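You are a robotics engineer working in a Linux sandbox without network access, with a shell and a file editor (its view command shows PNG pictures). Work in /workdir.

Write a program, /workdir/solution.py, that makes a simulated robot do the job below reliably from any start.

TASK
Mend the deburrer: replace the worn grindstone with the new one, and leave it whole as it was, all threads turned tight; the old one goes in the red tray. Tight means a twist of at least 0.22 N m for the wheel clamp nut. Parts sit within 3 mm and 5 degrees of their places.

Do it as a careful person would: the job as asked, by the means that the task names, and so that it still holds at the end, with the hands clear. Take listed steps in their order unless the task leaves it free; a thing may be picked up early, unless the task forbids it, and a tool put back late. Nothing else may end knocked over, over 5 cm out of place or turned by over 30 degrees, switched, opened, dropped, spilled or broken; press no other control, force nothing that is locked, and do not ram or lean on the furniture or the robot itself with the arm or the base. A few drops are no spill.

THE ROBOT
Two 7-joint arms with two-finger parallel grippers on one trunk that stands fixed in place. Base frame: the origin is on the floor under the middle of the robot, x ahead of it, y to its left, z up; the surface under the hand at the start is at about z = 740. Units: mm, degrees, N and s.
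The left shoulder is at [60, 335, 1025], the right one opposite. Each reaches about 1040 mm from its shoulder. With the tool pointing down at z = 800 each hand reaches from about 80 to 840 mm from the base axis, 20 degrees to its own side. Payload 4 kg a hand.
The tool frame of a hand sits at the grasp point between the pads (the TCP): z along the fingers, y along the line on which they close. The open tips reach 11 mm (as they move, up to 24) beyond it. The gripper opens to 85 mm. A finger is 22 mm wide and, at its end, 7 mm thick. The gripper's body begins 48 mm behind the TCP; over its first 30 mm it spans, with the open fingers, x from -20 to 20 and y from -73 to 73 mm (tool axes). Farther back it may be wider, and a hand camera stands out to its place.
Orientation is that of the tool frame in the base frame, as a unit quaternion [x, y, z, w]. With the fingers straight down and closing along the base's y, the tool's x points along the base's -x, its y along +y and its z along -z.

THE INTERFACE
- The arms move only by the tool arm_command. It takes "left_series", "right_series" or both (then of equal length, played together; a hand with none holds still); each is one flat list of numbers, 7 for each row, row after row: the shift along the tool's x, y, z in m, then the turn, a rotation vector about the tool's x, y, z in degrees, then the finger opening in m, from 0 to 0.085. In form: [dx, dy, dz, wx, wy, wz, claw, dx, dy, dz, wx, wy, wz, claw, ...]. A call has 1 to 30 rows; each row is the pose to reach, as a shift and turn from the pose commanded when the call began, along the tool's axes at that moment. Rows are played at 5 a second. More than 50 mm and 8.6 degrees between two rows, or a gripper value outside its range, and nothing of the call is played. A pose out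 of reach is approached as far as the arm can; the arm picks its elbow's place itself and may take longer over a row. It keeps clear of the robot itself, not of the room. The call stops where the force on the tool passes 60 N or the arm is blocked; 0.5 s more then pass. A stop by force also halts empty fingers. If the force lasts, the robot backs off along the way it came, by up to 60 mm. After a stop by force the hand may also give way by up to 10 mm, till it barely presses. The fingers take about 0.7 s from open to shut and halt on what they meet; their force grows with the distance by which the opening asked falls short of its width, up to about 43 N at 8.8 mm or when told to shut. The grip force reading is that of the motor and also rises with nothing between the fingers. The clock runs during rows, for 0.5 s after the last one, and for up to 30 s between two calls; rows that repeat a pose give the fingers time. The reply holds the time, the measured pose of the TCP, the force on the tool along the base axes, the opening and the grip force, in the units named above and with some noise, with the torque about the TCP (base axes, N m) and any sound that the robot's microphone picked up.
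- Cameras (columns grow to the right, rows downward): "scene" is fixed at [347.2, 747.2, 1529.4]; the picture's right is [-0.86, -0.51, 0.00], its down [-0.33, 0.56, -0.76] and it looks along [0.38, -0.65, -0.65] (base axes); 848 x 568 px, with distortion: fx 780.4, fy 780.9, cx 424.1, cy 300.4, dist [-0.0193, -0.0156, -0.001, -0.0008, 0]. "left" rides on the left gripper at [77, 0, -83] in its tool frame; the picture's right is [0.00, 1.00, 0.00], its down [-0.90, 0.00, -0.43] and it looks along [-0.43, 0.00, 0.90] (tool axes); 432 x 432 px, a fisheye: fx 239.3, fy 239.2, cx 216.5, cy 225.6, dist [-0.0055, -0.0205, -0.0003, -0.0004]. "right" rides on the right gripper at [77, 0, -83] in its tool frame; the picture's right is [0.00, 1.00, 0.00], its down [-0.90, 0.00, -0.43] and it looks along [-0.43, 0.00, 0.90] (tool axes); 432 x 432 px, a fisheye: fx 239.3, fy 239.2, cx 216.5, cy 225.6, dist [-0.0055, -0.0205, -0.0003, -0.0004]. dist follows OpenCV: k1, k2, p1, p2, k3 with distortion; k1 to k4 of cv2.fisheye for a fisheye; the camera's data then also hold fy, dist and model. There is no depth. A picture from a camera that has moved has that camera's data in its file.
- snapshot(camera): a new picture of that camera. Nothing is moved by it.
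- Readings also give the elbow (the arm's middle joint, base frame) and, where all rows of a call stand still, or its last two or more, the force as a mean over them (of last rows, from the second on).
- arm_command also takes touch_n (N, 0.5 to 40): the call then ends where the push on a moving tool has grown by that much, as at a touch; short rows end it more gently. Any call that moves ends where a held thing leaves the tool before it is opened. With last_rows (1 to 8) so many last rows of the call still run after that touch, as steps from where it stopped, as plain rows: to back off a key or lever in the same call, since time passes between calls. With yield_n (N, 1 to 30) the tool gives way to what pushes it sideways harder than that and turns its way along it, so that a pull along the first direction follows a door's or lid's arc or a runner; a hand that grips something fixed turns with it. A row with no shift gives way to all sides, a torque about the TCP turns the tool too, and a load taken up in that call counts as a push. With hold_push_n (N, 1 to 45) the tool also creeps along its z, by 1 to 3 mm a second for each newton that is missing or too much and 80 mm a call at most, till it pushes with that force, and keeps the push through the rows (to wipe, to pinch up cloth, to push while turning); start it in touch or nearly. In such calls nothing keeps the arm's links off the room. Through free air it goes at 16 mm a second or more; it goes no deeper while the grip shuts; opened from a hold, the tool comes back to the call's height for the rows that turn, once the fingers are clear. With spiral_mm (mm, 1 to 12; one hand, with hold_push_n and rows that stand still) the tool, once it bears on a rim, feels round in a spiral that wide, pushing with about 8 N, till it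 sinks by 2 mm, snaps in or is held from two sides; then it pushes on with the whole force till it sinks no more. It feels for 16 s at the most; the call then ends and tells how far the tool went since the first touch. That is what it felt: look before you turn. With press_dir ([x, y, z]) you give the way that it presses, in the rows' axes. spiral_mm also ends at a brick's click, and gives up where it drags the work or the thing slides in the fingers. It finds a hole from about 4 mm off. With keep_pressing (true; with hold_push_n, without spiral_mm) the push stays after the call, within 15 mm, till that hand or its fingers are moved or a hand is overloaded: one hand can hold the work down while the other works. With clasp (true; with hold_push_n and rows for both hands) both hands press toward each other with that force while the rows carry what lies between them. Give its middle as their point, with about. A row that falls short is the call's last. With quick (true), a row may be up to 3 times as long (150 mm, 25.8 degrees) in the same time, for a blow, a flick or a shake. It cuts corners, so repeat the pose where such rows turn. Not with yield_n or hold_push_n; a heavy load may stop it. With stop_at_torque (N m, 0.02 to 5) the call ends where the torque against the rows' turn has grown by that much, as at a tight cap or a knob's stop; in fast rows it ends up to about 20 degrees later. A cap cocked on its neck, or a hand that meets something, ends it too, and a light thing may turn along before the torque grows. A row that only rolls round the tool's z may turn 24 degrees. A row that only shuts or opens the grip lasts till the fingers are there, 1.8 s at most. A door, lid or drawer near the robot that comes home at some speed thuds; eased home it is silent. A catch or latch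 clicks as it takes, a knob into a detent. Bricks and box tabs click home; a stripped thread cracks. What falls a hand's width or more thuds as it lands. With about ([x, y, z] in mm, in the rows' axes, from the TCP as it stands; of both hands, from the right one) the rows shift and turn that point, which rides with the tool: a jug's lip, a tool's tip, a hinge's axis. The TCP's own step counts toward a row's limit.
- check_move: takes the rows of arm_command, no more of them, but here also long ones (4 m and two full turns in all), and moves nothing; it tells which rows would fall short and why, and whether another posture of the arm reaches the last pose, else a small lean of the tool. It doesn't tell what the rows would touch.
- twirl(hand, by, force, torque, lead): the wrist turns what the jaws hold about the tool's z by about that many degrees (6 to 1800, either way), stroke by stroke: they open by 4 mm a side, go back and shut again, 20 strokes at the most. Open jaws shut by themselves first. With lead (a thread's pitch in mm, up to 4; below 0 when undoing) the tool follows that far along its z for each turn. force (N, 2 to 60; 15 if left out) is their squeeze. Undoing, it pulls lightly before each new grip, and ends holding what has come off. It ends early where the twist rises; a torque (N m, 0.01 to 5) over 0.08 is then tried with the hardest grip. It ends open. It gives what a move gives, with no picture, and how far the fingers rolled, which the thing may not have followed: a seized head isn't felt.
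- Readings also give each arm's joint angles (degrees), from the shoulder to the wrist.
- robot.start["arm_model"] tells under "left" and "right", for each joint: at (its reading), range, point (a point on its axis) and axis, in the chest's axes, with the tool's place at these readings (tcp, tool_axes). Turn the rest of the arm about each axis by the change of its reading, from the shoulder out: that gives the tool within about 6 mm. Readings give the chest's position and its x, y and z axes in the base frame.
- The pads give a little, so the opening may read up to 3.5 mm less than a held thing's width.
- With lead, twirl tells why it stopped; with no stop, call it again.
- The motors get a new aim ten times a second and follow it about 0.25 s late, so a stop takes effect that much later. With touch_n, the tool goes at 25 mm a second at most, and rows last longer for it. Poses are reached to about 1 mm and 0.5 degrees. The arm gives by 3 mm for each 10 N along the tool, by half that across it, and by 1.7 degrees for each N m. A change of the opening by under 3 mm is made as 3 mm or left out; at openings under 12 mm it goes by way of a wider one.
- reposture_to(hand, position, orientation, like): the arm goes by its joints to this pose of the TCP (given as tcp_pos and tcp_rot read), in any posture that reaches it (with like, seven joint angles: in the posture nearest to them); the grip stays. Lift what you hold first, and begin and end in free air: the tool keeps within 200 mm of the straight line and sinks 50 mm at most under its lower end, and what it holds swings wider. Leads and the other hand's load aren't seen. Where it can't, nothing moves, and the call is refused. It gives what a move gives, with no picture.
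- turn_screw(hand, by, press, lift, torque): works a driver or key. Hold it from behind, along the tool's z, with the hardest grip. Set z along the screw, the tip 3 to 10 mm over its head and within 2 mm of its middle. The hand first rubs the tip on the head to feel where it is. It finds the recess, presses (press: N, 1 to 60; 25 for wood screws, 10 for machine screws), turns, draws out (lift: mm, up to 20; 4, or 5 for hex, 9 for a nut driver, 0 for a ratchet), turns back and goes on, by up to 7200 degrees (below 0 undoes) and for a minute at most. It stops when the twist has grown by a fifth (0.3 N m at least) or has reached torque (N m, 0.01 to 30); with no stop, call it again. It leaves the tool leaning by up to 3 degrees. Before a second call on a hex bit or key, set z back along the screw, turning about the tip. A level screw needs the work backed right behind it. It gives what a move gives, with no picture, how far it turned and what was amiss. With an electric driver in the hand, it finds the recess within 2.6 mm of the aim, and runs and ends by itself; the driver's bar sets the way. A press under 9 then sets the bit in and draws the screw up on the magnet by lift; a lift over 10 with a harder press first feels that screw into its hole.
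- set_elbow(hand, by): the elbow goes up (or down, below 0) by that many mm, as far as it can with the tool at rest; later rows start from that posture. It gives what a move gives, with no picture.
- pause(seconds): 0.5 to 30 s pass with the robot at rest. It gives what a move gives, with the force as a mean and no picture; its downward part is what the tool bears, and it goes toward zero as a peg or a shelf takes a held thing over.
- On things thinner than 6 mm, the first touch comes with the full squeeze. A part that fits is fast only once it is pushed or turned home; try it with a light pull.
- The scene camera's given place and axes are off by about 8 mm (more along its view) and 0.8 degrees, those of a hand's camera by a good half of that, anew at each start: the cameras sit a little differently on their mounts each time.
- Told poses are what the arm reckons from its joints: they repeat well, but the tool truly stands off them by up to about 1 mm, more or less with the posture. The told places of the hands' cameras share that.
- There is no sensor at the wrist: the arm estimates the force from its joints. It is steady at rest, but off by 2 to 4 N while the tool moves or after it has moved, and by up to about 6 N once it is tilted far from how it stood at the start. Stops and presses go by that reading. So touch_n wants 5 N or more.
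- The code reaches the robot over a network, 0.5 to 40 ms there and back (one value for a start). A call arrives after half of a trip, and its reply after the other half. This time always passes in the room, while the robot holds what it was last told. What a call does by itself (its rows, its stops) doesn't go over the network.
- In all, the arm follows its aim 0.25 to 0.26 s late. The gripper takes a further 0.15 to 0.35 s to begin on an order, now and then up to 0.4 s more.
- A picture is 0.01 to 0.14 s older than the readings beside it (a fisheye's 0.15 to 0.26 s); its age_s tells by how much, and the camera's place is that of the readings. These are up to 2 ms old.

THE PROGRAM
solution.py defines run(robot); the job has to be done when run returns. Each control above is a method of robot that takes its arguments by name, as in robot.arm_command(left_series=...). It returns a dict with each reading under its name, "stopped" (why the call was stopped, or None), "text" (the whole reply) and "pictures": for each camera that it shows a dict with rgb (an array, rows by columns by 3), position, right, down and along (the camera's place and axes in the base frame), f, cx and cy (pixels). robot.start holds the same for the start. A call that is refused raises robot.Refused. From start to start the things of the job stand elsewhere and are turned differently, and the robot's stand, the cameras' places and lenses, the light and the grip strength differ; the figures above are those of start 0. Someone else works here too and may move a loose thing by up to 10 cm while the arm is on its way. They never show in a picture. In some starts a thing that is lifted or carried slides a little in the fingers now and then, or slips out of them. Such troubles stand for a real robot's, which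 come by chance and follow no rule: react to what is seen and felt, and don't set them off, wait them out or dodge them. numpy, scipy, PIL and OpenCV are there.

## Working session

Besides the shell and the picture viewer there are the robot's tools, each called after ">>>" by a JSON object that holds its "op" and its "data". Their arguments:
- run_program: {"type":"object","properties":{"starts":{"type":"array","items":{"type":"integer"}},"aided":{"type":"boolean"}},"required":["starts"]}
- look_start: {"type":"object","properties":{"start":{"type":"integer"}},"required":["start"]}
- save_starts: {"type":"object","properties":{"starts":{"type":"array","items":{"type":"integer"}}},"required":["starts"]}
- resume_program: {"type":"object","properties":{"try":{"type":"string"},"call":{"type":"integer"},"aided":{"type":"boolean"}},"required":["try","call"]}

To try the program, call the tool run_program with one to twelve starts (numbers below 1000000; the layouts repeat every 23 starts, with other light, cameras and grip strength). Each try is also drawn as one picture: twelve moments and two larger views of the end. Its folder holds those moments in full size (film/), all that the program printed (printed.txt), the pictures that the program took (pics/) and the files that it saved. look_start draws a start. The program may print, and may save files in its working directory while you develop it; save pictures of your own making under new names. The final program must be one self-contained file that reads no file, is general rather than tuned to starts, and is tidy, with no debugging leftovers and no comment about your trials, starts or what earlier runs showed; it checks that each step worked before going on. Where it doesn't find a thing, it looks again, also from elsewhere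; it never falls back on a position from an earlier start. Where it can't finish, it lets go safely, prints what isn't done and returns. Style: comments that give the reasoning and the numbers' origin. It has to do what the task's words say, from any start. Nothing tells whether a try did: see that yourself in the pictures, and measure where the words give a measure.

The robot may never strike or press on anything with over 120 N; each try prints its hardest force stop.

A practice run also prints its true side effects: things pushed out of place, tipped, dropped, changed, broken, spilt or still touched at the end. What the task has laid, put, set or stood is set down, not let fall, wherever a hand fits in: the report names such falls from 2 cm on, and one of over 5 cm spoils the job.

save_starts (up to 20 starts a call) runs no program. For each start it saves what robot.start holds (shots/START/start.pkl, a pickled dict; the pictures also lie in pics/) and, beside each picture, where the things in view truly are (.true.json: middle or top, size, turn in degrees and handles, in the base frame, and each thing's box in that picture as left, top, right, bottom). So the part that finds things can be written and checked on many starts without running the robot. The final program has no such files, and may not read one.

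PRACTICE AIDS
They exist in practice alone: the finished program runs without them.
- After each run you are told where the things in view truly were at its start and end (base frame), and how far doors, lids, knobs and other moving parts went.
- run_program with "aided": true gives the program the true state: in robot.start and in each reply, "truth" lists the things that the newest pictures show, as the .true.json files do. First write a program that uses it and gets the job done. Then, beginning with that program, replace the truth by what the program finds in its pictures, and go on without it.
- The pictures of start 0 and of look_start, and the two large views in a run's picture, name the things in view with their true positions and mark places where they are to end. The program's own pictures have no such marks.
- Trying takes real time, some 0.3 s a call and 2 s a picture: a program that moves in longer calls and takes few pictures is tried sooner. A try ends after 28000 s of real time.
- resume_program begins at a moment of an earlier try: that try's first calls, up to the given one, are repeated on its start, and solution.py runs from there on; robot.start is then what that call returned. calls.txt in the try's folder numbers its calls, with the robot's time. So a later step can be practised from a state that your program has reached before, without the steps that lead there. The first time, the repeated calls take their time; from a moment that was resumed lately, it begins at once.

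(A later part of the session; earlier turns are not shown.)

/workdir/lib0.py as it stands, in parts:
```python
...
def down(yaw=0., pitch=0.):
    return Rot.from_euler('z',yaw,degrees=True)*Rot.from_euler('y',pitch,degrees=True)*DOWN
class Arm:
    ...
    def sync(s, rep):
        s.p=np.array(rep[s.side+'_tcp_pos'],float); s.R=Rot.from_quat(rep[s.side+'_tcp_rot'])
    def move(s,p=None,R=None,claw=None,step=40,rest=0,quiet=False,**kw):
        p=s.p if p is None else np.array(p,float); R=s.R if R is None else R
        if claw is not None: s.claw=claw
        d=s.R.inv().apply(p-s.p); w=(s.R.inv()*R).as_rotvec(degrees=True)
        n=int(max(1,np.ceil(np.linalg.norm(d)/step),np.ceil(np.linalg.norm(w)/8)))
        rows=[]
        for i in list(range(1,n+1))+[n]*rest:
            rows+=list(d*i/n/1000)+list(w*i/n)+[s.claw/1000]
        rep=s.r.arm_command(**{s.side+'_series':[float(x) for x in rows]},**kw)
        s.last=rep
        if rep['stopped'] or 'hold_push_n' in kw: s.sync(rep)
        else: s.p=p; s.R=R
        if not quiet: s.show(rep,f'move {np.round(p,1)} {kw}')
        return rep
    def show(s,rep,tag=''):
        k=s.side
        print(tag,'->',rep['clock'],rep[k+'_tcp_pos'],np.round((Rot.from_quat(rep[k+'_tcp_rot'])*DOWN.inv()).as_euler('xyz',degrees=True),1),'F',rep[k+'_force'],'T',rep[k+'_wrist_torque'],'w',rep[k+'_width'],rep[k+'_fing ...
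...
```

View /workdir/runs/002_start0/film.png

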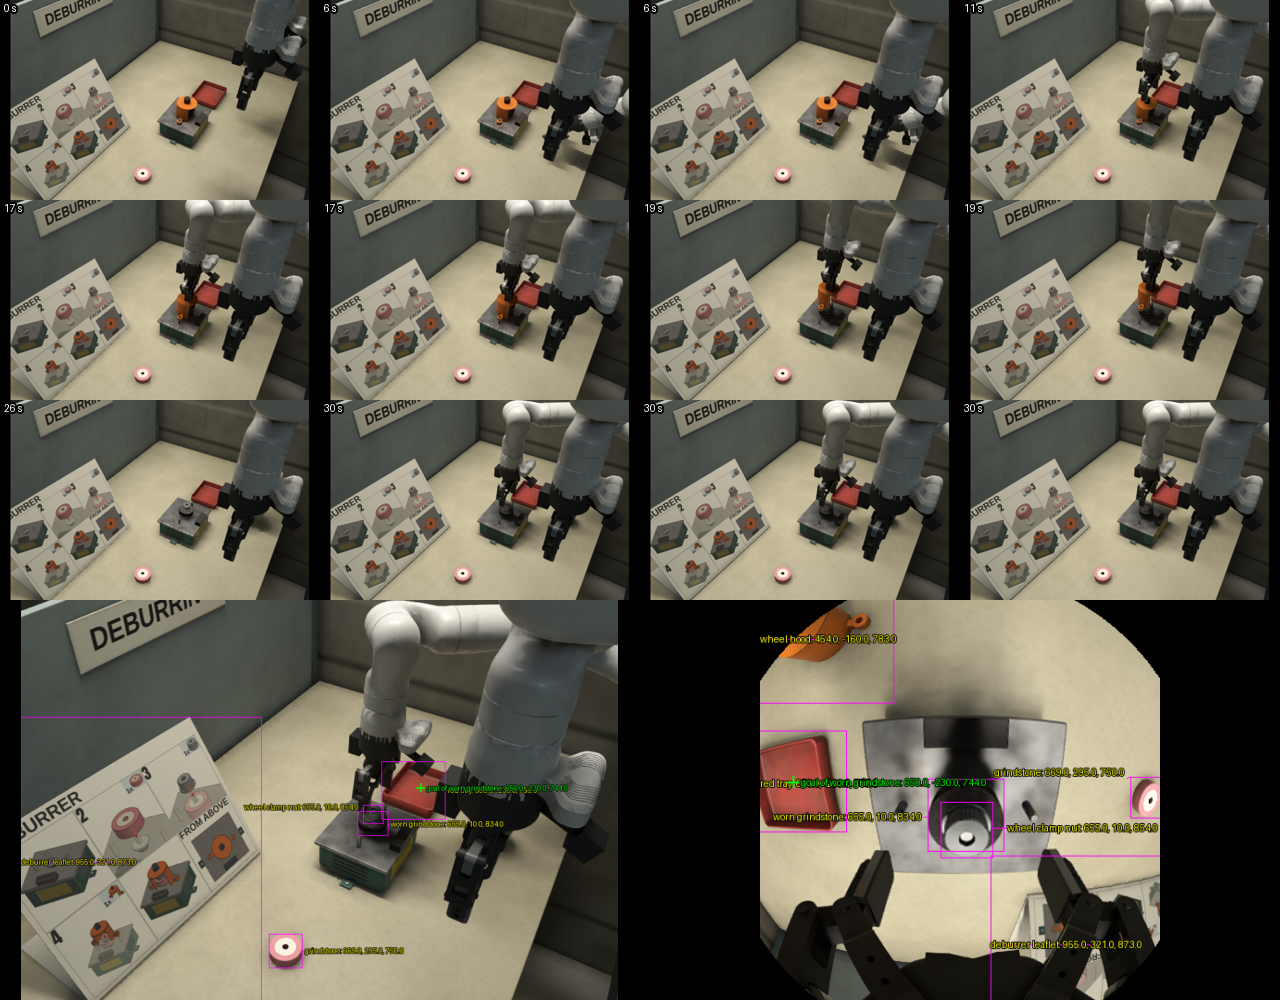

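```bash
cd /workdir; cat > mont.py <<'E'
import sys,cv2,numpy as np
out=sys.argv[1]; cols=int(sys.argv[2]); sc=float(sys.argv[3])
ims=[]
for f in sys.argv[4:]:
    im=cv2.imread(f); h=int(432*sc); im=cv2.resize(im,(h if im.shape[1]==432 else int(im.shape[1]*h/im.shape[0]),h),interpolation=cv2.INTER_CUBIC)
    cv2.putText(im,'/'.join(f.split('/')[-3:]).replace('pics/',''),(4,14),0,0.45,(0,255,0),1); ims.append(im)
W=max(i.shape[1] for i in ims); ims=[np.pad(i,((0,0),(0,W-i.shape[1]),(0,0))) for i in ims]
while len(ims)%cols: ims.append(ims[0]*0)
cv2.imwrite(out,np.vstack([np.hstack(ims[i:i+cols]) for i in range(0,len(ims),cols)]))
E
cd runs/002_start0/pics; python3 /workdir/mont.py /workdir/pics/m.png 3 1.45 003_right.png 006_right.png 009_right.png 012_right.png 014_right.png 021_right.png 029_right.png 031_right.png 033_right.png
```

```text
(no output)
```

View /workdir/pics/m.png

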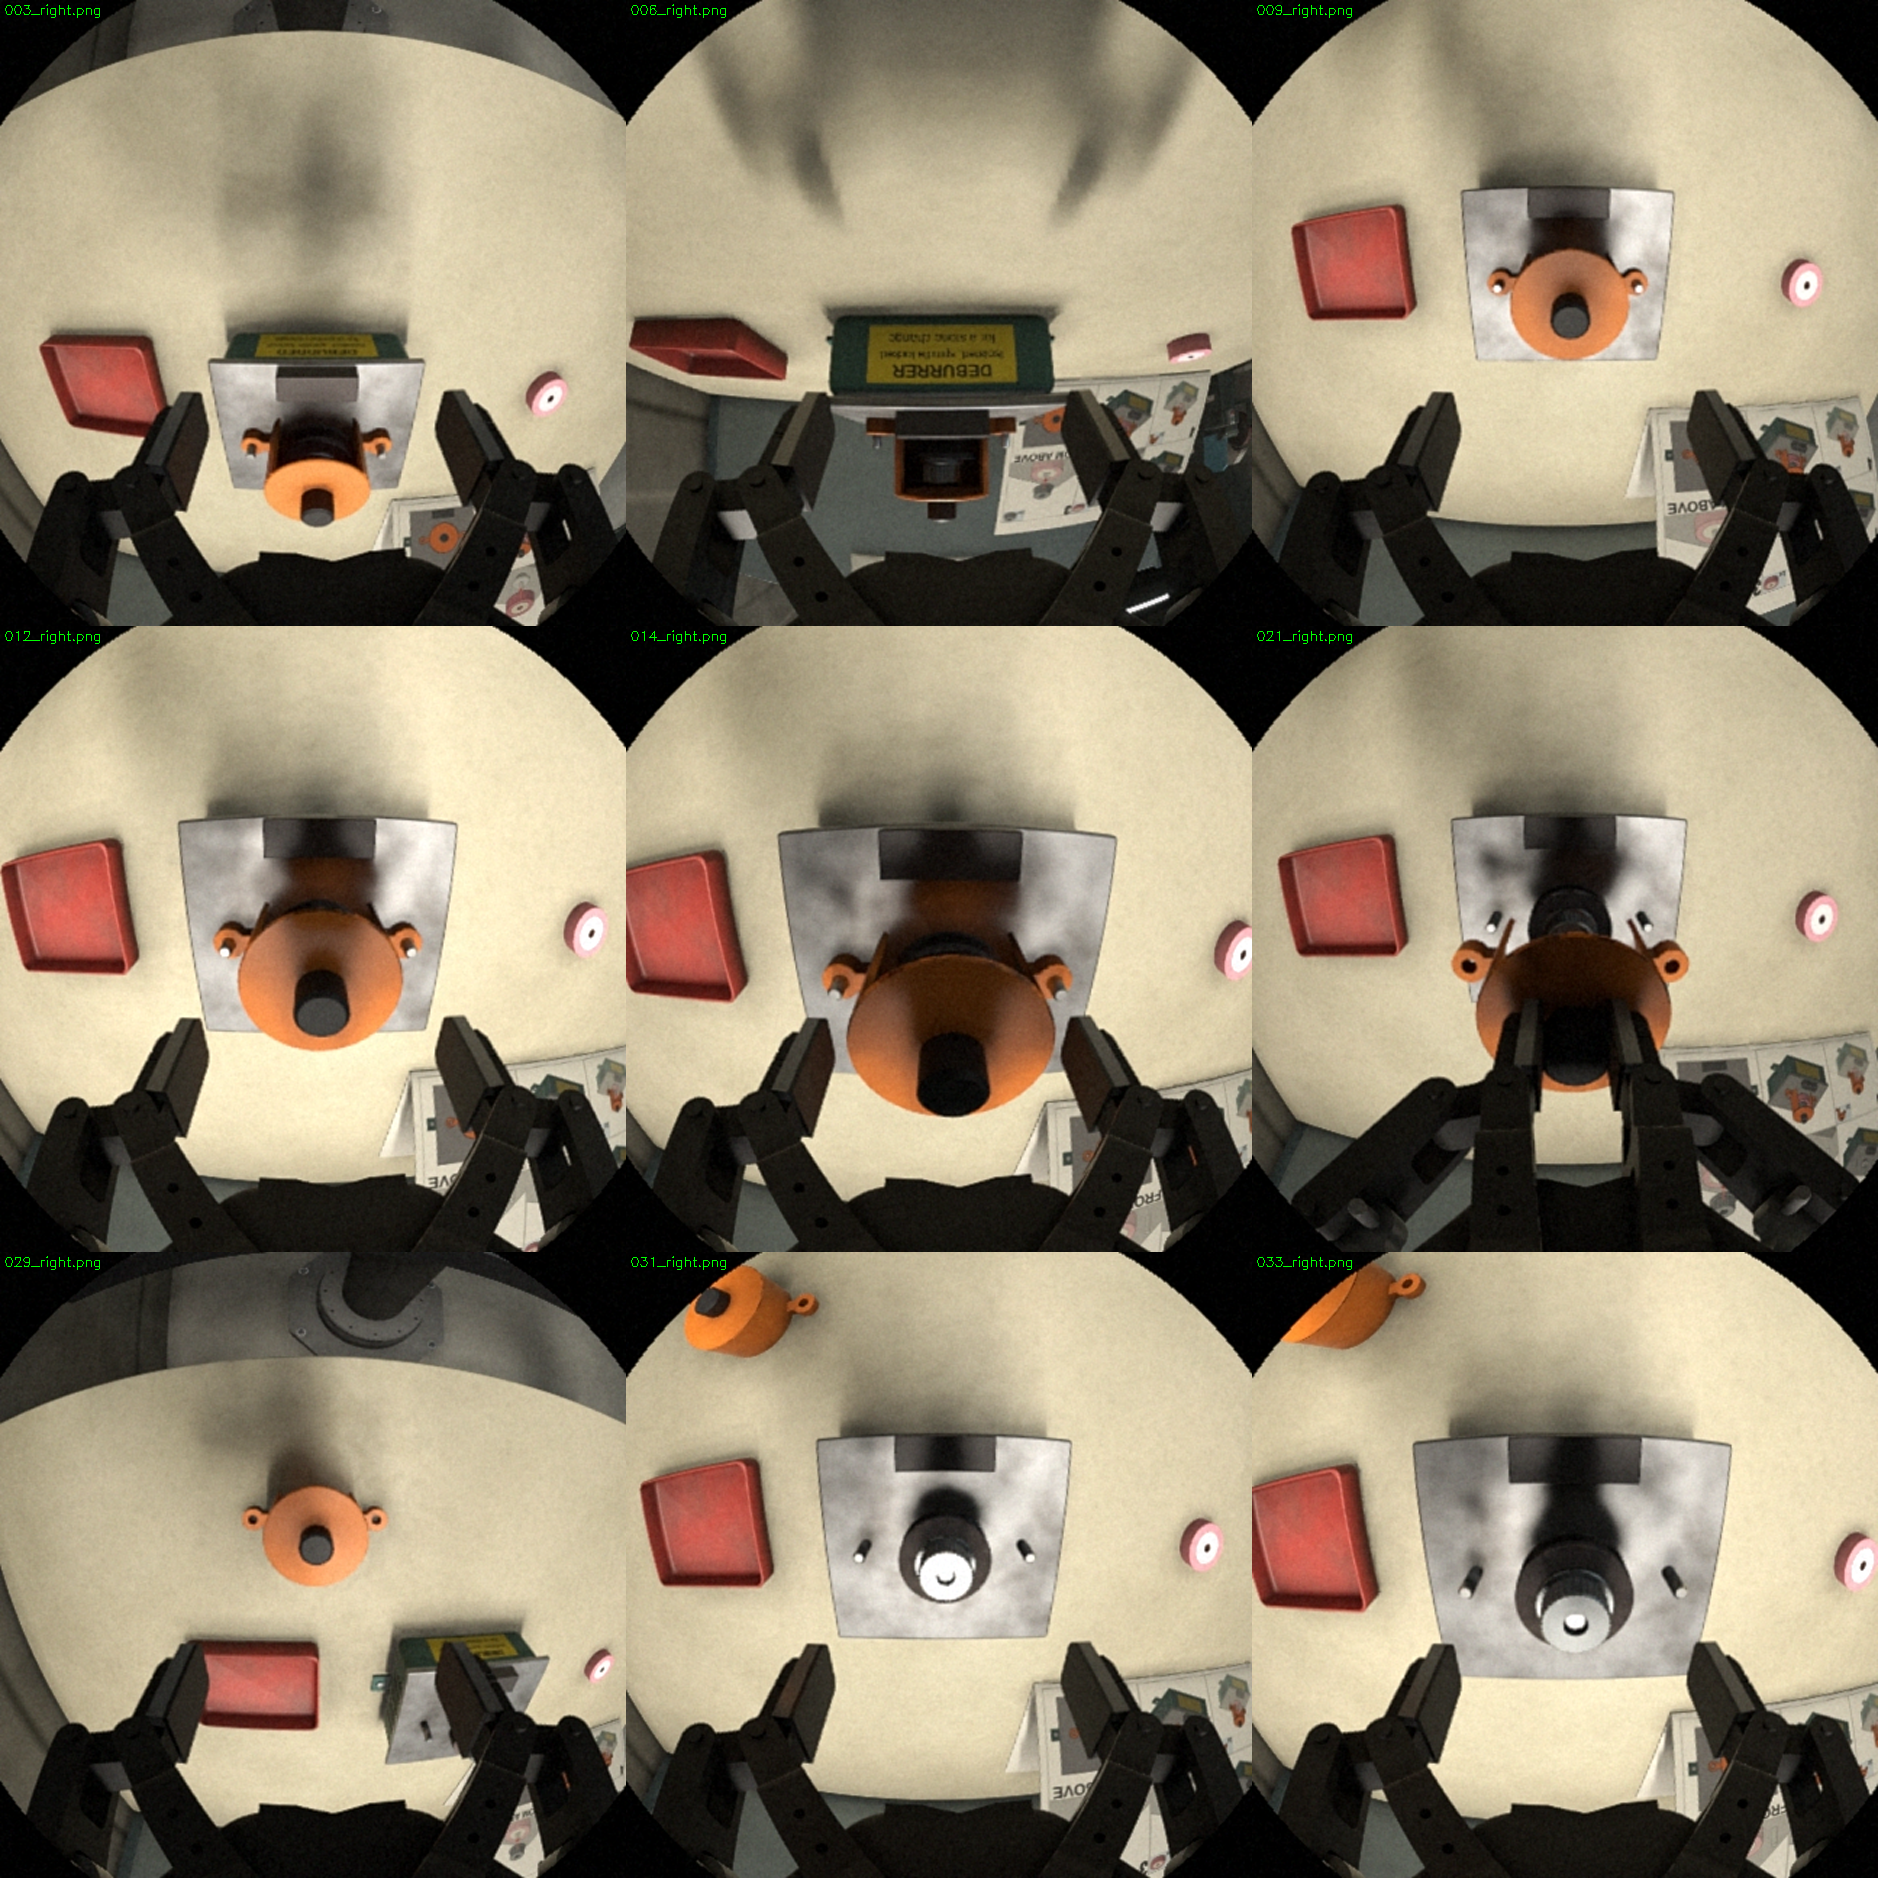

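```bash
cd /workdir; python3 - <<'E'
s=open('lib0.py').read()
s=s.replace("""        p=s.p if p is None""","""        if p is not None and not rel: s.sync(s.last)
        p=s.p if p is None""").replace("quiet=False,","quiet=False,rel=False,")
s+='''
def said(rep):
    return [l for l in rep['text'].split('\\n') if not l.startswith(('left_','right_','chest','clock','right joints','left joints'))]
def tr(rep):
    print('   TRUTH',[(t['name'],t['centre'],t['yaw'],t['tilt']) for t in rep['truth'] if 'centre' in t and t['name'] not in('red tray','deburrer leaflet')])
'''
open('lib0.py','w').write(s)
E
cat lib0.py > solution.py; cat >> solution.py <<'E'
def run(robot):
    L=Arm(robot,'left'); R=Arm(robot,'right')
    c=np.array([655.,10,0])
    def snap(c='right'):
        rep=robot.snapshot(camera=c); tr(rep)
    R.move([655,10,885],down(0),claw=45,rest=2)
    R.move([655,10,873],down(0))
    snap()
    for i in range(4):
        rep=robot.twirl(hand='right',by=-720,force=30,torque=1.0,lead=-1.5); R.show(rep,'twirl'); print(said(rep)); R.last=rep; R.sync(rep)
        snap()
        if rep['right_finger_force']>5: break
    R.claw=0
    R.move(R.p+[0,0,30],step=10); snap()
    R.move([470,0,900]); snap(); snap('scene')
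    R.move([470,0,785])
    R.move([470,0,760],touch_n=6,step=5)
    R.move(claw=50,rest=3)
    R.move([470,0,800],claw=85); snap()
    R.move([470,0,900]); snap()
    R.move([655,10,900]); snap()
    R.move([655,10,850],claw=75); snap()
    R.move(claw=0,rest=3); snap()
    R.move([655,10,900],step=10); snap()
    R.move([650,-230,900]); snap()
    R.move([650,-230,790]);
    R.move([650,-230,760],touch_n=6,step=5); snap()
    R.move(claw=72,rest=3)
    R.move([650,-230,900]); snap()
    R.move([655,10,900],claw=85); snap()
    R.move([655,10,880]); snap()
    R.move([590,10,880]); snap()
    R.move([590,10,880],down(0,-30)); snap(); snap('scene')
E
```

```text
(no output)
```

>>> {"op": "resume_program", "data": {"try": "002_start0", "call": 28, "aided": true}}

```text
start 0: the program ran to its end; ended at 299 s after 48 calls; force stops 0; side effects: none; picture: runs/003_start0/film.png
truly, at the start (base frame, mm): grindstone middle [669.0, 295.0, 750.0], turned 14.0 degrees; wheel hood middle [655.0, 10.0, 853.0], turned -90.0 degrees; wheel clamp nut middle [655.0, 10.0, 854.0], turned -90.0 degrees; worn grindstone middle [655.0, 10.0, 834.0], turned -90.0 degrees; red tray top [650.0, -230.0, 744.0], turned -90.0 degrees; red tray middle [650.0, -230.0, 755.0], turned -90.0 degrees
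truly, at the end (base frame, mm): grindstone middle [669.0, 295.0, 750.0], turned 14.0 degrees; wheel hood middle [454.0, -160.0, 783.0], turned -90.0 degrees; wheel clamp nut middle [470.0, 0.0, 750.0], turned 98.0 degrees; worn grindstone middle [650.0, -231.0, 754.0], turned -90.0 degrees; red tray top [650.0, -230.0, 744.0], turned -90.0 degrees; red tray middle [650.0, -230.0, 755.0], turned -90.0 degrees
eel hood', [454.0, -160.0, 783.0], -90.0, 0), ('wheel clamp nut', [470.0, 0.0, 750.0], 98.0, 0), ('worn grindstone', [650.0, -231.0, 754.0], -90.0, 0)]
move [ 650.1 -231.   770.7] {} -> 291.9 [649.8, -230.2, 770.8] [0.3 0.6 9.3] F [0.8, -2.2, 0.8] T [0.3, 0.18, 0.11] w 72.3 0.0 J [-3.0, 58.6, -26.2, 69.7, 26.0, 57.9, 163.2] None []
move [ 650. -230.  900.] {} -> 293.3 [649.7, -229.8, 900.9] [0.3 0.4 9.4] F [1.1, -0.8, 1.5] T [0.26, 0.13, 0.03] w 72.3 0.0 J [-3.8, 49.8, -29.6, 62.4, 22.8, 73.5, 166.0] None []
   TRUTH [('grindstone', [669.0, 295.0, 750.0], 14.0, 0), ('wheel hood', [454.0, -160.0, 783.0], -90.0, 0), ('wheel clamp nut', [470.0, 0.0, 750.0], 98.0, 0), ('worn grindstone', [650.0, -231.0, 754.0], -90.0, 0)]
move [655.  10. 900.] {} -> 295.1 [654.9, 9.2, 898.4] [0.  0.6 9.3] F [1.3, -1.8, 0.5] T [0.19, 0.25, 0.07] w 85.1 0.1 J [23.9, 64.5, -27.0, 28.7, 23.9, 90.0, 152.9] None []
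   TRUTH [('grindstone', [669.0, 295.0, 750.0], 14.0, 0), ('wheel hood', [454.0, -160.0, 783.0], -90.0, 0), ('wheel clamp nut', [470.0, 0.0, 750.0], 98.0, 0), ('worn grindstone', [650.0, -231.0, 754.0], -90.0, 0)]
move [655.  10. 880.] {} -> 295.8 [654.8, 9.8, 881.0] [0.2 0.6 9.4] F [0.6, -2.3, 2.1] T [0.34, 0.19, 0.0] w 85.1 0.1 J [23.3, 64.8, -27.0, 31.7, 23.9, 86.8, 152.3] None []
   TRUTH [('grindstone', [669.0, 295.0, 750.0], 14.0, 0), ('wheel hood', [454.0, -160.0, 783.0], -90.0, 0), ('wheel clamp nut', [470.0, 0.0, 750.0], 98.0, 0), ('worn grindstone', [650.0, -231.0, 754.0], -90.0, 0)]
move [590.  10. 880.] {} -> 296.7 [589.4, 10.2, 879.6] [0.2 0.2 9.4] F [1.9, -1.2, 0.7] T [0.25, 0.38, 0.02] w 85.1 0.1 J [21.5, 54.9, -28.1, 55.2, 23.2, 74.8, 144.3] None []
   TRUTH [('grindstone', [669.0, 295.0, 750.0], 14.0, 0), ('wheel hood', [454.0, -160.0, 783.0], -90.0, 0), ('wheel clamp nut', [470.0, 0.0, 750.0], 98.0, 0), ('worn grindstone', [650.0, -231.0, 754.0], -90.0, 0)]
move [590.  10. 880.] {} -> 298.8 [591.2, 9.4, 879.6] [ -0.1 -29.7   0.3] F [0.7, -1.7, -0.6] T [0.35, 0.08, 0.12] w 85.1 0.0 J [39.4, 39.5, -3.8, 90.6, 41.4, 33.9, 106.6] None []
   TRUTH [('grindstone', [669.0, 295.0, 750.0], 14.0, 0), ('wheel hood', [454.0, -160.0, 783.0], -90.0, 0), ('wheel clamp nut', [470.0, 0.0, 750.0], 98.0, 0), ('worn grindstone', [650.0, -231.0, 754.0], -90.0, 0)]
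   TRUTH [('grindstone', [669.0, 295.0, 750.0], 14.0, 0), ('wheel hood', [454.0, -160.0, 783.0], -90.0, 0), ('wheel clamp nut', [470.0, 0.0, 750.0], 98.0, 0), ('worn grindstone', [650.0, -231.0, 754.0], -90.0, 0)]
```

```bash
cd /workdir/runs/003_start0; cut -c1-330 printed.txt | sed "s/('grindstone', \[669.0, 295.0, 750.0\], 14.0, 0), ('wheel hood', \[454.0, -160.0, 783.0\], -90.0, 0),//" | head -48; cat calls.txt | tr '\n' ';'; ls pics/*.png; cd pics; python3 /workdir/mont.py /workdir/pics/m.png 4 1.1 $(ls *right.png | tail -20)
```

```text
move [655.  10. 885.] {} -> 31.4 [655.5, 10.7, 884.6] [-0.1 -0.1  0. ] F [1.5, -1.6, 0.4] T [0.21, 0.16, 0.06] w 44.9 0.0 J [21.8, 65.8, -36.5, 31.5, 33.0, 88.2, 140.1] None []
move [655.  10. 873.] {} -> 32.1 [654.4, 10.2, 872.7] [0.3 0.2 0. ] F [0.6, -1.3, 0.8] T [0.22, 0.09, 0.16] w 45.2 0.0 J [21.0, 66.0, -36.7, 33.5, 32.8, 86.2, 139.7] None []
   TRUTH [ ('wheel clamp nut', [655.0, 10.0, 854.0], -90.0, 0), ('worn grindstone', [655.0, 10.0, 834.0], -90.0, 0)]
twirl -> 105.0 [655.2, 10.1, 875.7] [-0.6  0.1 -0.3] F [1.7, -1.8, -0.2] T [0.2, 0.25, -0.03] w 45.2 0.1 J [23.8, 65.0, -26.0, 31.9, 23.8, 86.3, 142.4] None []
['fingers rolled: -720.0', 'strokes: 5']
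   TRUTH [ ('wheel clamp nut', [655.0, 10.0, 857.0], -90.0, 0), ('worn grindstone', [655.0, 10.0, 834.0], -90.0, 0)]
twirl -> 177.1 [654.7, 9.8, 878.5] [ 0.5 -0.2 -0.1] F [1.1, -0.5, 1.7] T [-0.01, 0.27, 0.04] w 45.2 0.0 J [23.4, 63.6, -24.5, 34.3, 21.6, 84.3, 142.9] None []
['fingers rolled: -720.0', 'strokes: 5']
   TRUTH [ ('wheel clamp nut', [655.0, 10.0, 860.0], -91.0, 0), ('worn grindstone', [655.0, 10.0, 834.0], -90.0, 0)]
twirl -> 249.1 [654.8, 9.8, 881.3] [ 0.2  0.3 -0.5] F [1.3, -1.4, 0.3] T [0.18, 0.26, 0.05] w 45.2 0.1 J [24.0, 64.2, -23.7, 32.1, 21.0, 86.2, 143.2] None []
['fingers rolled: -720.0', 'strokes: 5']
   TRUTH [ ('wheel clamp nut', [655.0, 10.0, 863.0], -92.0, 0), ('worn grindstone', [655.0, 10.0, 834.0], -90.0, 0)]
twirl -> 269.5 [655.4, 10.3, 886.8] [0.3 0.6 9.4] F [0.0, -1.3, -0.8] T [0.21, -0.02, -0.1] w 30.0 42.9 J [24.0, 64.6, -24.8, 30.4, 21.8, 87.7, 153.1] it has come off its thread and is still held []
['fingers rolled: -190.0', 'strokes: 2', 'stopped: it has come off its thread and is still held']
   TRUTH [ ('wheel clamp nut', [655.0, 10.0, 869.0], 98.0, 1), ('worn grindstone', [655.0, 10.0, 834.0], -90.0, 0)]
move [655.4  10.3 916.8] {} -> 270.6 [655.1, 9.4, 916.8] [0.3 0.6 9.4] F [0.9, -0.8, -0.6] T [0.14, 0.16, 0.01] w 30.0 42.4 J [24.7, 64.0, -24.7, 25.8, 21.6, 92.6, 154.1] None []
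   TRUTH [ ('wheel clamp nut', [654.0, 9.0, 899.0], 98.0, 1), ('worn grindstone', [655.0, 10.0, 834.0], -90.0, 0)]
move [470.   0. 900.] {} -> 272.4 [469.8, 0.1, 900.5] [0.3 0.6 9.3] F [0.8, -1.1, -0.9] T [0.21, 0.25, -0.09] w 30.0 42.6 J [22.2, 40.3, -28.6, 81.2, 19.6, 63.8, 135.5] None []
   TRUTH [ ('wheel clamp nut', [469.0, 0.0, 882.0], 98.0, 1), ('worn grindstone', [655.0, 10.0, 834.0], -90.0, 0)]
   TRUTH [ ('wheel clamp nut', [469.0, 0.0, 882.0], 98.0, 1), ('worn grindstone', [655.0, 10.0, 834.0], -90.0, 0)]
move [470.   0. 785.] {} -> 273.5 [470.6, 0.3, 784.5] [0.3 0.4 9.3] F [-0.6, -2.2, 0.8] T [0.21, -0.15, 0.01] w 30.0 42.9 J [23.9, 49.6, -25.2, 87.6, 24.9, 48.7, 131.4] None []
move [470.   0. 760.] {'touch_n': 6} -> 275.1 [470.6, 0.2, 768.5] [0.2 0.6 9.3] F [-0.9, -2.3, 1.7] T [0.39, -0.15, 0.16] w 30.0 42.3 J [24.2, 51.1, -24.6, 88.0, 25.7, 46.9, 130.7] stopped in row 5 (right hand): the force on the tool changed by as much as was asked; the commanded pose now lies on the row's line, as far along as 
move [4.706e+02 2.000e-01 7.685e+02] {} -> 276.8 [470.6, 0.2, 768.5] [0.2 0.6 9.3] F [-0.6, -2.2, 1.4] T [0.4, -0.14, 0.16] w 50.2 0.1 J [24.2, 51.1, -24.6, 88.0, 25.7, 46.9, 130.7] None []
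move [470.   0. 800.] {} -> 278.0 [469.6, -0.6, 800.0] [0.3 0.4 9.3] F [-0.5, -2.1, 0.2] T [0.28, 0.06, -0.08] w 85.1 0.1 J [23.3, 48.2, -26.2, 87.3, 24.6, 50.6, 131.6] None []
   TRUTH [ ('wheel clamp nut', [470.0, 0.0, 750.0], 98.0, 0), ('worn grindstone', [655.0, 10.0, 834.0], -90.0, 0)]
move [470.   0. 900.] {} -> 279.3 [470.0, -0.5, 900.5] [0.3 0.4 9.3] F [0.9, -1.4, 0.8] T [0.25, 0.21, -0.01] w 85.1 0.0 J [21.3, 40.6, -30.3, 81.2, 20.9, 64.0, 134.6] None []
   TRUTH [ ('wheel clamp nut', [470.0, 0.0, 750.0], 98.0, 0), ('worn grindstone', [655.0, 10.0, 834.0], -90.0, 0)]
move [655.  10. 900.] {} -> 281.0 [654.6, 11.6, 898.5] [0.2 0.6 9.4] F [0.1, -2.0, 1.2] T [0.24, -0.04, 0.03] w 85.1 0.1 J [24.0, 64.7, -27.2, 28.4, 24.0, 90.0, 152.8] None []
   TRUTH [ ('wheel clamp nut', [470.0, 0.0, 750.0], 98.0, 0), ('worn grindstone', [655.0, 10.0, 834.0], -90.0, 0)]
move [655.  10. 850.] {} -> 281.9 [656.3, 9.7, 851.0] [0.2 0.6 9.3] F [-0.3, -1.8, 1.5] T [0.26, 0.03, 0.09] w 75.2 0.1 J [22.8, 66.1, -26.9, 34.5, 24.3, 83.0, 151.6] None []
   TRUTH [ ('wheel clamp nut', [470.0, 0.0, 750.0], 98.0, 0), ('worn grindstone', [655.0, 10.0, 834.0], -90.0, 0)]
move [655.  10. 850.] {} -> 283.9 [655.1, 10.0, 850.6] [0.3 0.6 9.4] F [-0.2, -1.6, 1.3] T [0.21, -0.02, -0.06] w 55.1 42.5 J [22.7, 66.0, -27.0, 34.8, 24.2, 82.8, 151.5] None []
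   TRUTH [ ('wheel clamp nut', [470.0, 0.0, 750.0], 98.0, 0), ('worn grindstone', [655.0, 10.0, 834.0], -90.0, 0)]
move [655.  10. 900.] {} -> 285.4 [655.0, 10.4, 899.8] [0.2 0.6 9.4] F [-0.4, -2.7, -0.8] T [0.4, -0.05, -0.03] w 55.1 42.1 J [24.0, 64.7, -27.0, 28.1, 23.8, 90.3, 153.1] None []
   TRUTH [ ('wheel clamp nut', [470.0, 0.0, 750.0], 98.0, 0), ('worn grindstone', [655.0, 10.0, 883.0], -90.0, 0)]
move [ 650. -230.  900.] {} -> 287.3 [650.5, -230.6, 899.9] [0.4 0.5 9.4] F [-0.4, -1.0, 0.3] T [0.15, -0.01, -0.02] w 55.1 42.0 J [-4.0, 50.1, -30.2, 62.2, 23.2, 73.7, 166.0] None []
   TRUTH [ ('wheel clamp nut', [470.0, 0.0, 750.0], 98.0, 0), ('worn grindstone', [650.0, -231.0, 883.0], -90.0, 0)]
move [ 650. -230.  790.] {} -> 288.4 [650.5, -229.4, 789.8] [0.3 0.6 9.3] F [0.7, -1.9, -0.4] T [0.22, 0.07, 0.0] w 55.1 42.2 J [-3.0, 57.1, -26.5, 69.0, 25.3, 60.0, 163.7] None []
move [ 650. -230.  760.] {'touch_n': 6} -> 290.1 [650.1, -231.0, 770.7] [0.3 0.6 9.3] F [0.2, -2.2, 1.4] T [0.36, 0.24, 0.22] w 55.1 42.6 J [-3.1, 58.6, -26.2, 69.6, 26.0, 58.0, 163.3] stopped in row 6 (right hand): the force on the tool changed by as much as was asked; the commanded pose now lies on the row's line, as far along
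   TRUTH [ ('wheel clamp nut', [470.0, 0.0, 750.0], 98.0, 0), ('worn grindstone', [650.0, -231.0, 754.0], -90.0, 0)]
move [ 650.1 -231.   770.7] {} -> 291.9 [649.8, -230.2, 770.8] [0.3 0.6 9.3] F [0.8, -2.2, 0.8] T [0.3, 0.18, 0.11] w 72.3 0.0 J [-3.0, 58.6, -26.2, 69.7, 26.0, 57.9, 163.2] None []
move [ 650. -230.  900.] {} -> 293.3 [649.7, -229.8, 900.9] [0.3 0.4 9.4] F [1.1, -0.8, 1.5] T [0.26, 0.13, 0.03] w 72.3 0.0 J [-3.8, 49.8, -29.6, 62.4, 22.8, 73.5, 166.0] None []
   TRUTH [ ('wheel clamp nut', [470.0, 0.0, 750.0], 98.0, 0), ('worn grindstone', [650.0, -231.0, 754.0], -90.0, 0)]
move [655.  10. 900.] {} -> 295.1 [654.9, 9.2, 898.4] [0.  0.6 9.3] F [1.3, -1.8, 0.5] T [0.19, 0.25, 0.07] w 85.1 0.1 J [23.9, 64.5, -27.0, 28.7, 23.9, 90.0, 152.9] None []
   TRUTH [ ('wheel clamp nut', [470.0, 0.0, 750.0], 98.0, 0), ('worn grindstone', [650.0, -231.0, 754.0], -90.0, 0)]
move [655.  10. 880.] {} -> 295.8 [654.8, 9.8, 881.0] [0.2 0.6 9.4] F [0.6, -2.3, 2.1] T [0.34, 0.19, 0.0] w 85.1 0.1 J [23.3, 64.8, -27.0, 31.7, 23.9, 86.8, 152.3] None []
   TRUTH [ ('wheel clamp nut', [470.0, 0.0, 750.0], 98.0, 0), ('worn grindstone', [650.0, -231.0, 754.0], -90.0, 0)]
move [590.  10. 880.] {} -> 296.7 [589.4, 10.2, 879.6] [0.2 0.2 9.4] F [1.9, -1.2, 0.7] T [0.25, 0.38, 0.02] w 85.1 0.1 J [21.5, 54.9, -28.1, 55.2, 23.2, 74.8, 144.3] None []
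1 2.0 s arm_command;2 3.5 s arm_command;3 3.5 s snapshot;4 5.9 s arm_command;5 5.9 s snapshot;6 8.4 s arm_command;7 10.1 s arm_command;8 10.1 s snapshot;9 11.4 s arm_command;10 11.4 s snapshot;11 12.2 s arm_command;12 12.2 s snapshot;13 15.0 s arm_command;14 16.1 s pause;15 17.2 s arm_command;16 18.3 s arm_command;17 19.4 s pause;18 19.4 s snapshot;19 19.4 s snapshot;20 21.6 s arm_command;21 22.9 s arm_command;22 24.0 s arm_command;23 25.9 s arm_command;24 27.2 s arm_command;25 27.2 s snapshot;26 29.4 s arm_command;27 29.4 s snapshot;28 30.3 s arm_command;29 31.4 s arm_command;30 32.1 s arm_command;31 32.1 s snapshot;32 105.0 s twirl;33 105.0 s snapshot;34 177.1 s twirl;35 177.1 s snapshot;36 249.1 s twirl;37 249.1 s snapshot;38 269.5 s twirl;39 269.5 s snapshot;40 270.6 s arm_command;41 270.6 s snapshot;42 272.4 s arm_command;43 272.4 s snapshot;44 272.4 s snapshot;45 273.5 s arm_command;46 275.1 s arm_command;47 276.8 s arm_command;48 278.0 s arm_command;49 278.0 s snapshot;50 279.3 s arm_command;51 279.3 s snapshot;52 281.0 s arm_command;53 281.0 s snapshot;54 281.9 s arm_command;55 281.9 s snapshot;56 283.9 s arm_command;57 283.9 s snapshot;58 285.4 s arm_command;59 285.4 s snapshot;60 287.3 s arm_command;61 287.3 s snapshot;62 288.4 s arm_command;63 290.1 s arm_command;64 290.2 s snapshot;65 291.9 s arm_command;66 293.3 s arm_command;67 293.3 s snapshot;68 295.1 s arm_command;69 295.1 s snapshot;70 295.8 s arm_command;71 295.8 s snapshot;72 296.7 s arm_command;73 296.7 s snapshot;74 298.8 s arm_command;75 298.8 s snapshot;76 298.8 s snapshot;pics/037_right.png
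pics/040_right.png
pics/043_right.png
pics/046_right.png
pics/049_right.png
pics/051_right.png
pics/053_right.png
pics/054_scene.png
pics/059_right.png
pics/061_right.png
pics/063_right.png
pics/065_right.png
pics/067_right.png
pics/069_right.png
pics/072_right.png
pics/075_right.png
pics/078_right.png
pics/080_right.png
pics/082_right.png
pics/084_right.png
pics/086_right.png
pics/087_scene.png
```

View /workdir/pics/m.png

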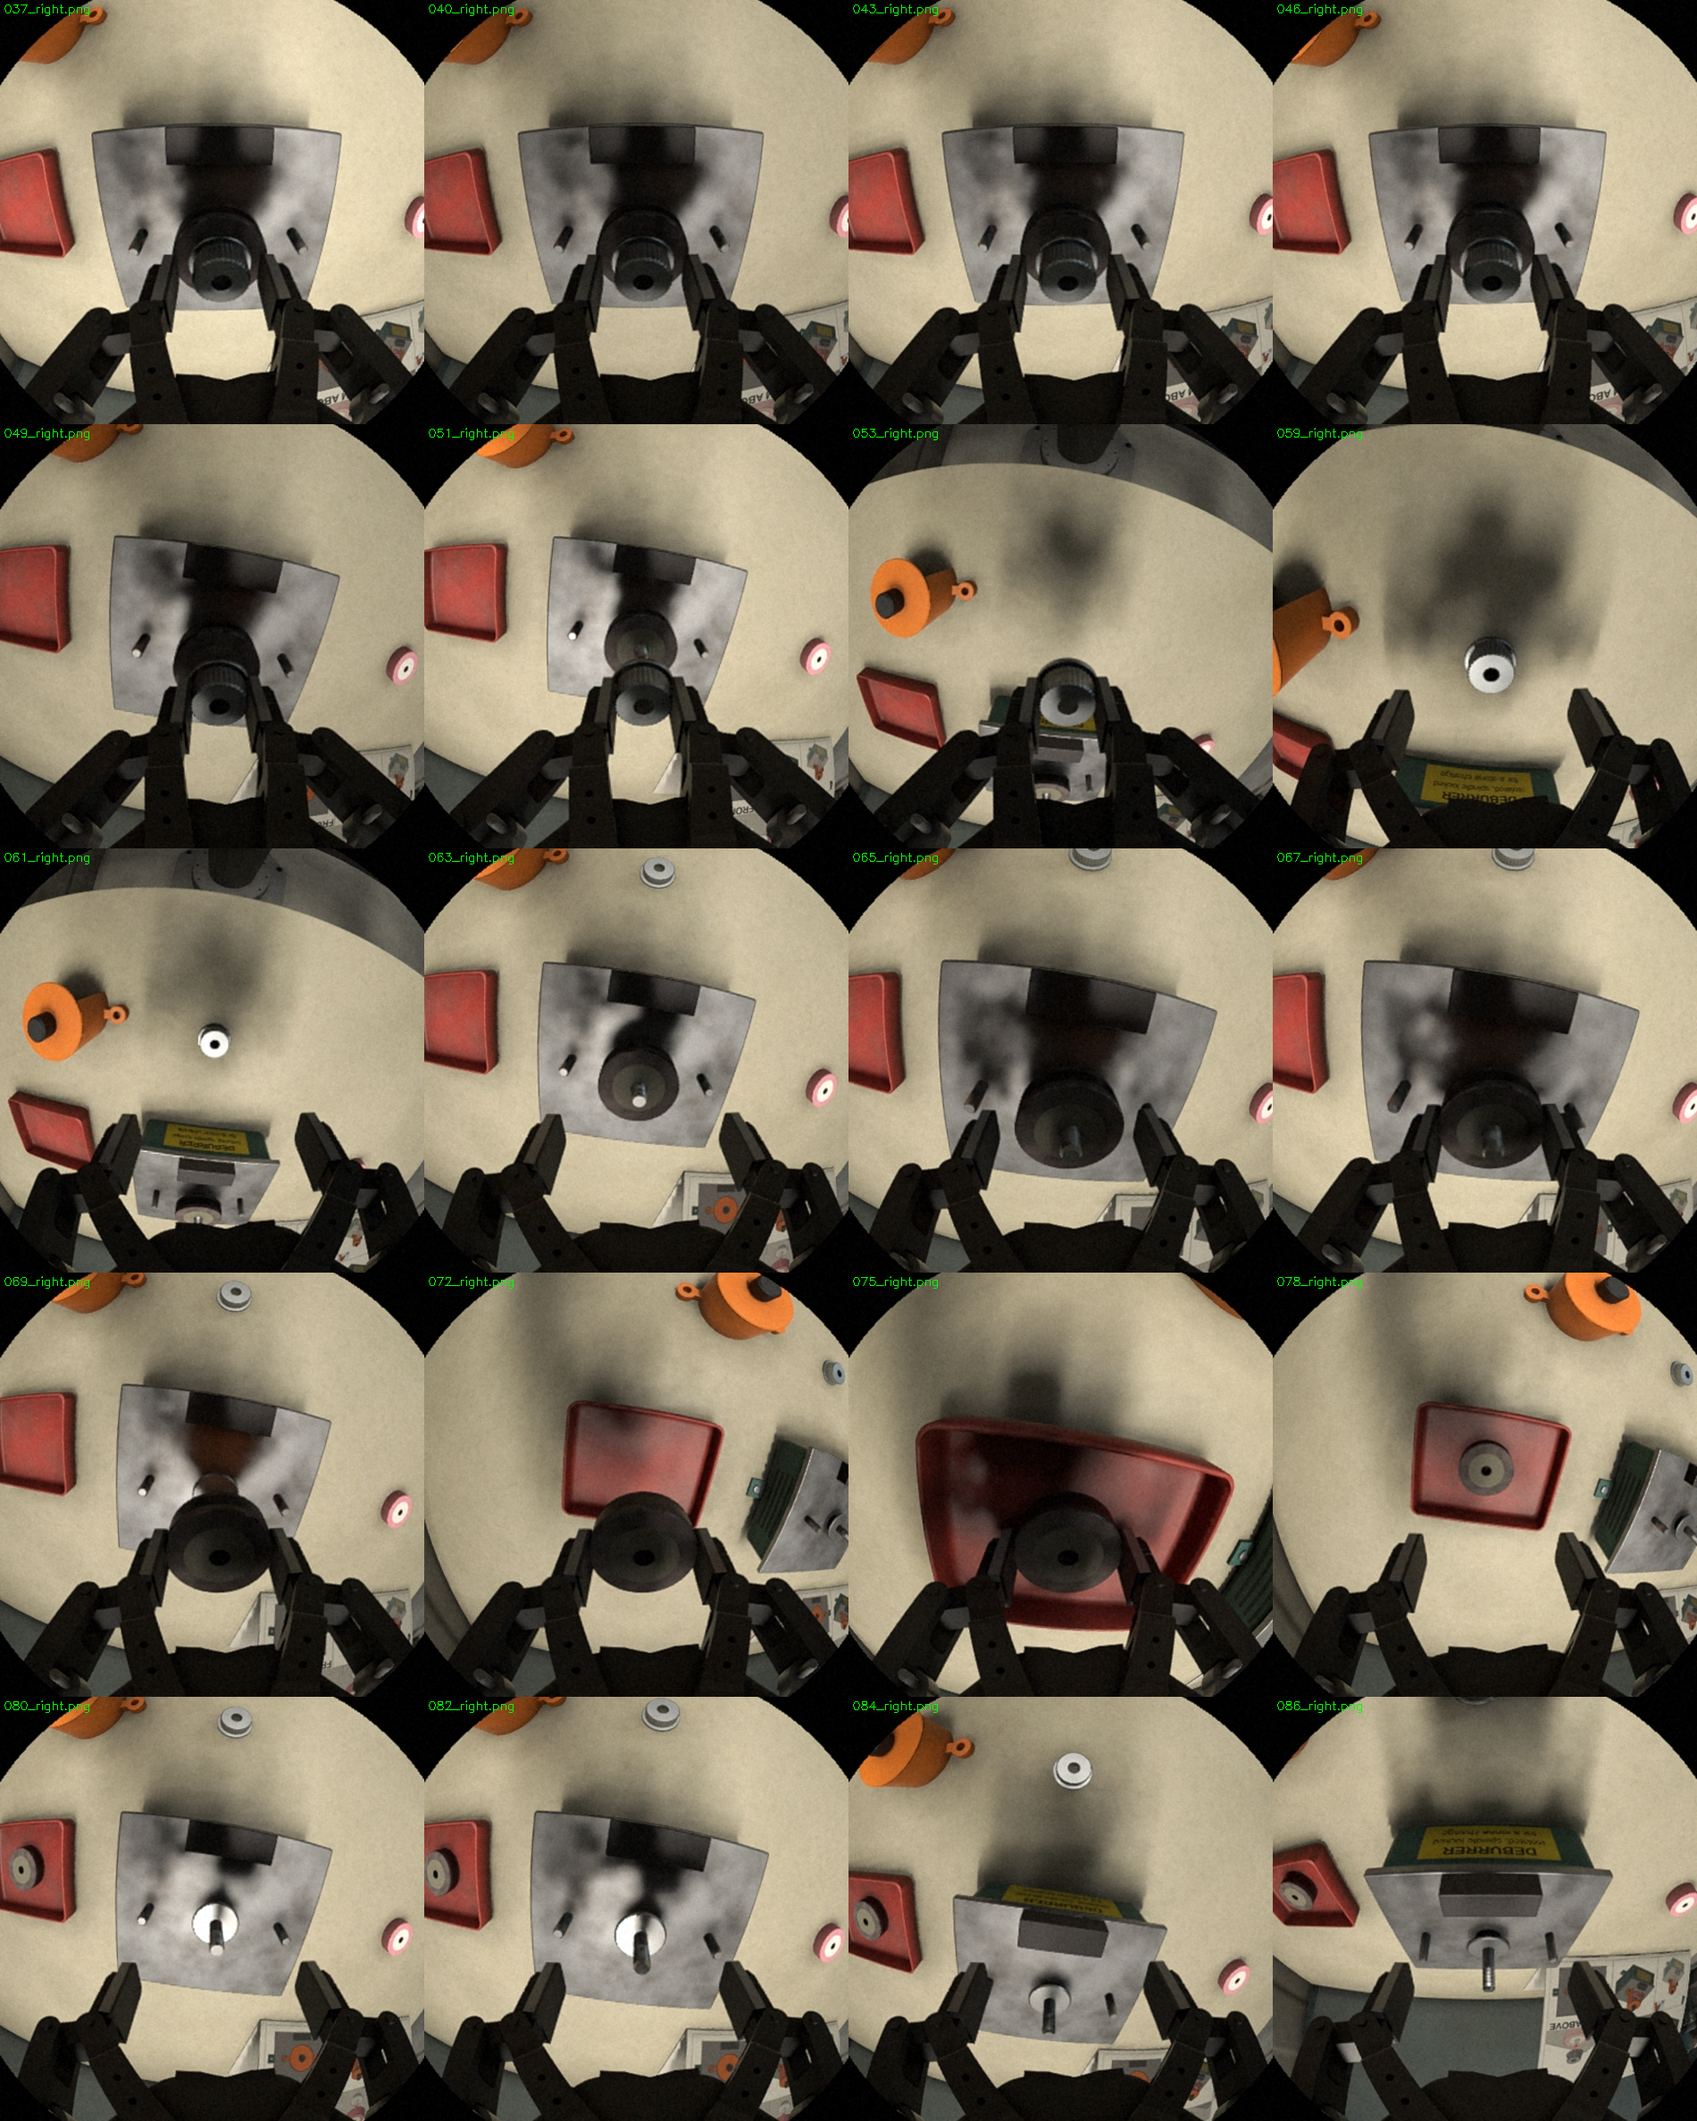

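```bash
cd /workdir; cat lib0.py > solution.py; cat >> solution.py <<'E'
def run(robot):
    L=Arm(robot,'left'); R=Arm(robot,'right')
    def snap(c='right'):
        rep=robot.snapshot(camera=c); tr(rep)
    R.move([450,-250,980],down(0))
    L.move([669,295,880],down(0)); snap('left')
    L.move([669,295,810],down(0)); snap('left')
    L.move([669,295,766],down(0),claw=75);L.move([669,295,766],down(0)); snap('left')
    L.move(claw=0,rest=3)
    L.move([669,295,900]); snap('left')
    L.move([655,10,900]); snap('left')
    for dx in [3,2,1.5,1,0.5,0]:
        L.move([655+dx,10,890],rest=1); L.move([655+dx,10,890],rest=1); snap('left')
        rep=L.move([655+dx,10,870],touch_n=6,step=3); tr(rep)
        L.move(L.p+[0,0,15],rel=True)
    L.move([655,10,890],rest=1)
    rep=L.move([655,10,845],touch_n=6,step=3); tr(rep)
    L.move(claw=72,rest=3); snap('left')
    L.move([655,10,900]); snap('left')
    L.move([500,300,980],claw=85)
    R.move([470,0,900],down(0))
    R.move([470,0,790],down(0),claw=50); R.move([470,0,769],down(0)); R.move([470,0,769],down(0))
    R.move(claw=0,rest=3)
    R.move([470,0,910]); R.move([655,10,910]); snap()
    for dx in [3,2,1.5,1,0.5,0]:
        R.move([655+dx,10,895],rest=1); R.move([655+dx,10,895],rest=1); snap()
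        rep=R.move([655+dx,10,870],touch_n=6,step=3); tr(rep)
        R.move(R.p+[0,0,10],rel=True)
    R.move([655,10,895],rest=1)
    rep=R.move([655,10,870],touch_n=6,step=3); tr(rep)
    for i in range(3):
        rep=robot.twirl(hand='right',by=1800,force=20,torque=0.35,lead=1.5); R.show(rep,'twirl'); print(said(rep)); R.last=rep; R.sync(rep)
        snap()
        if rep['stopped']: break
E
```

```text
(no output)
```

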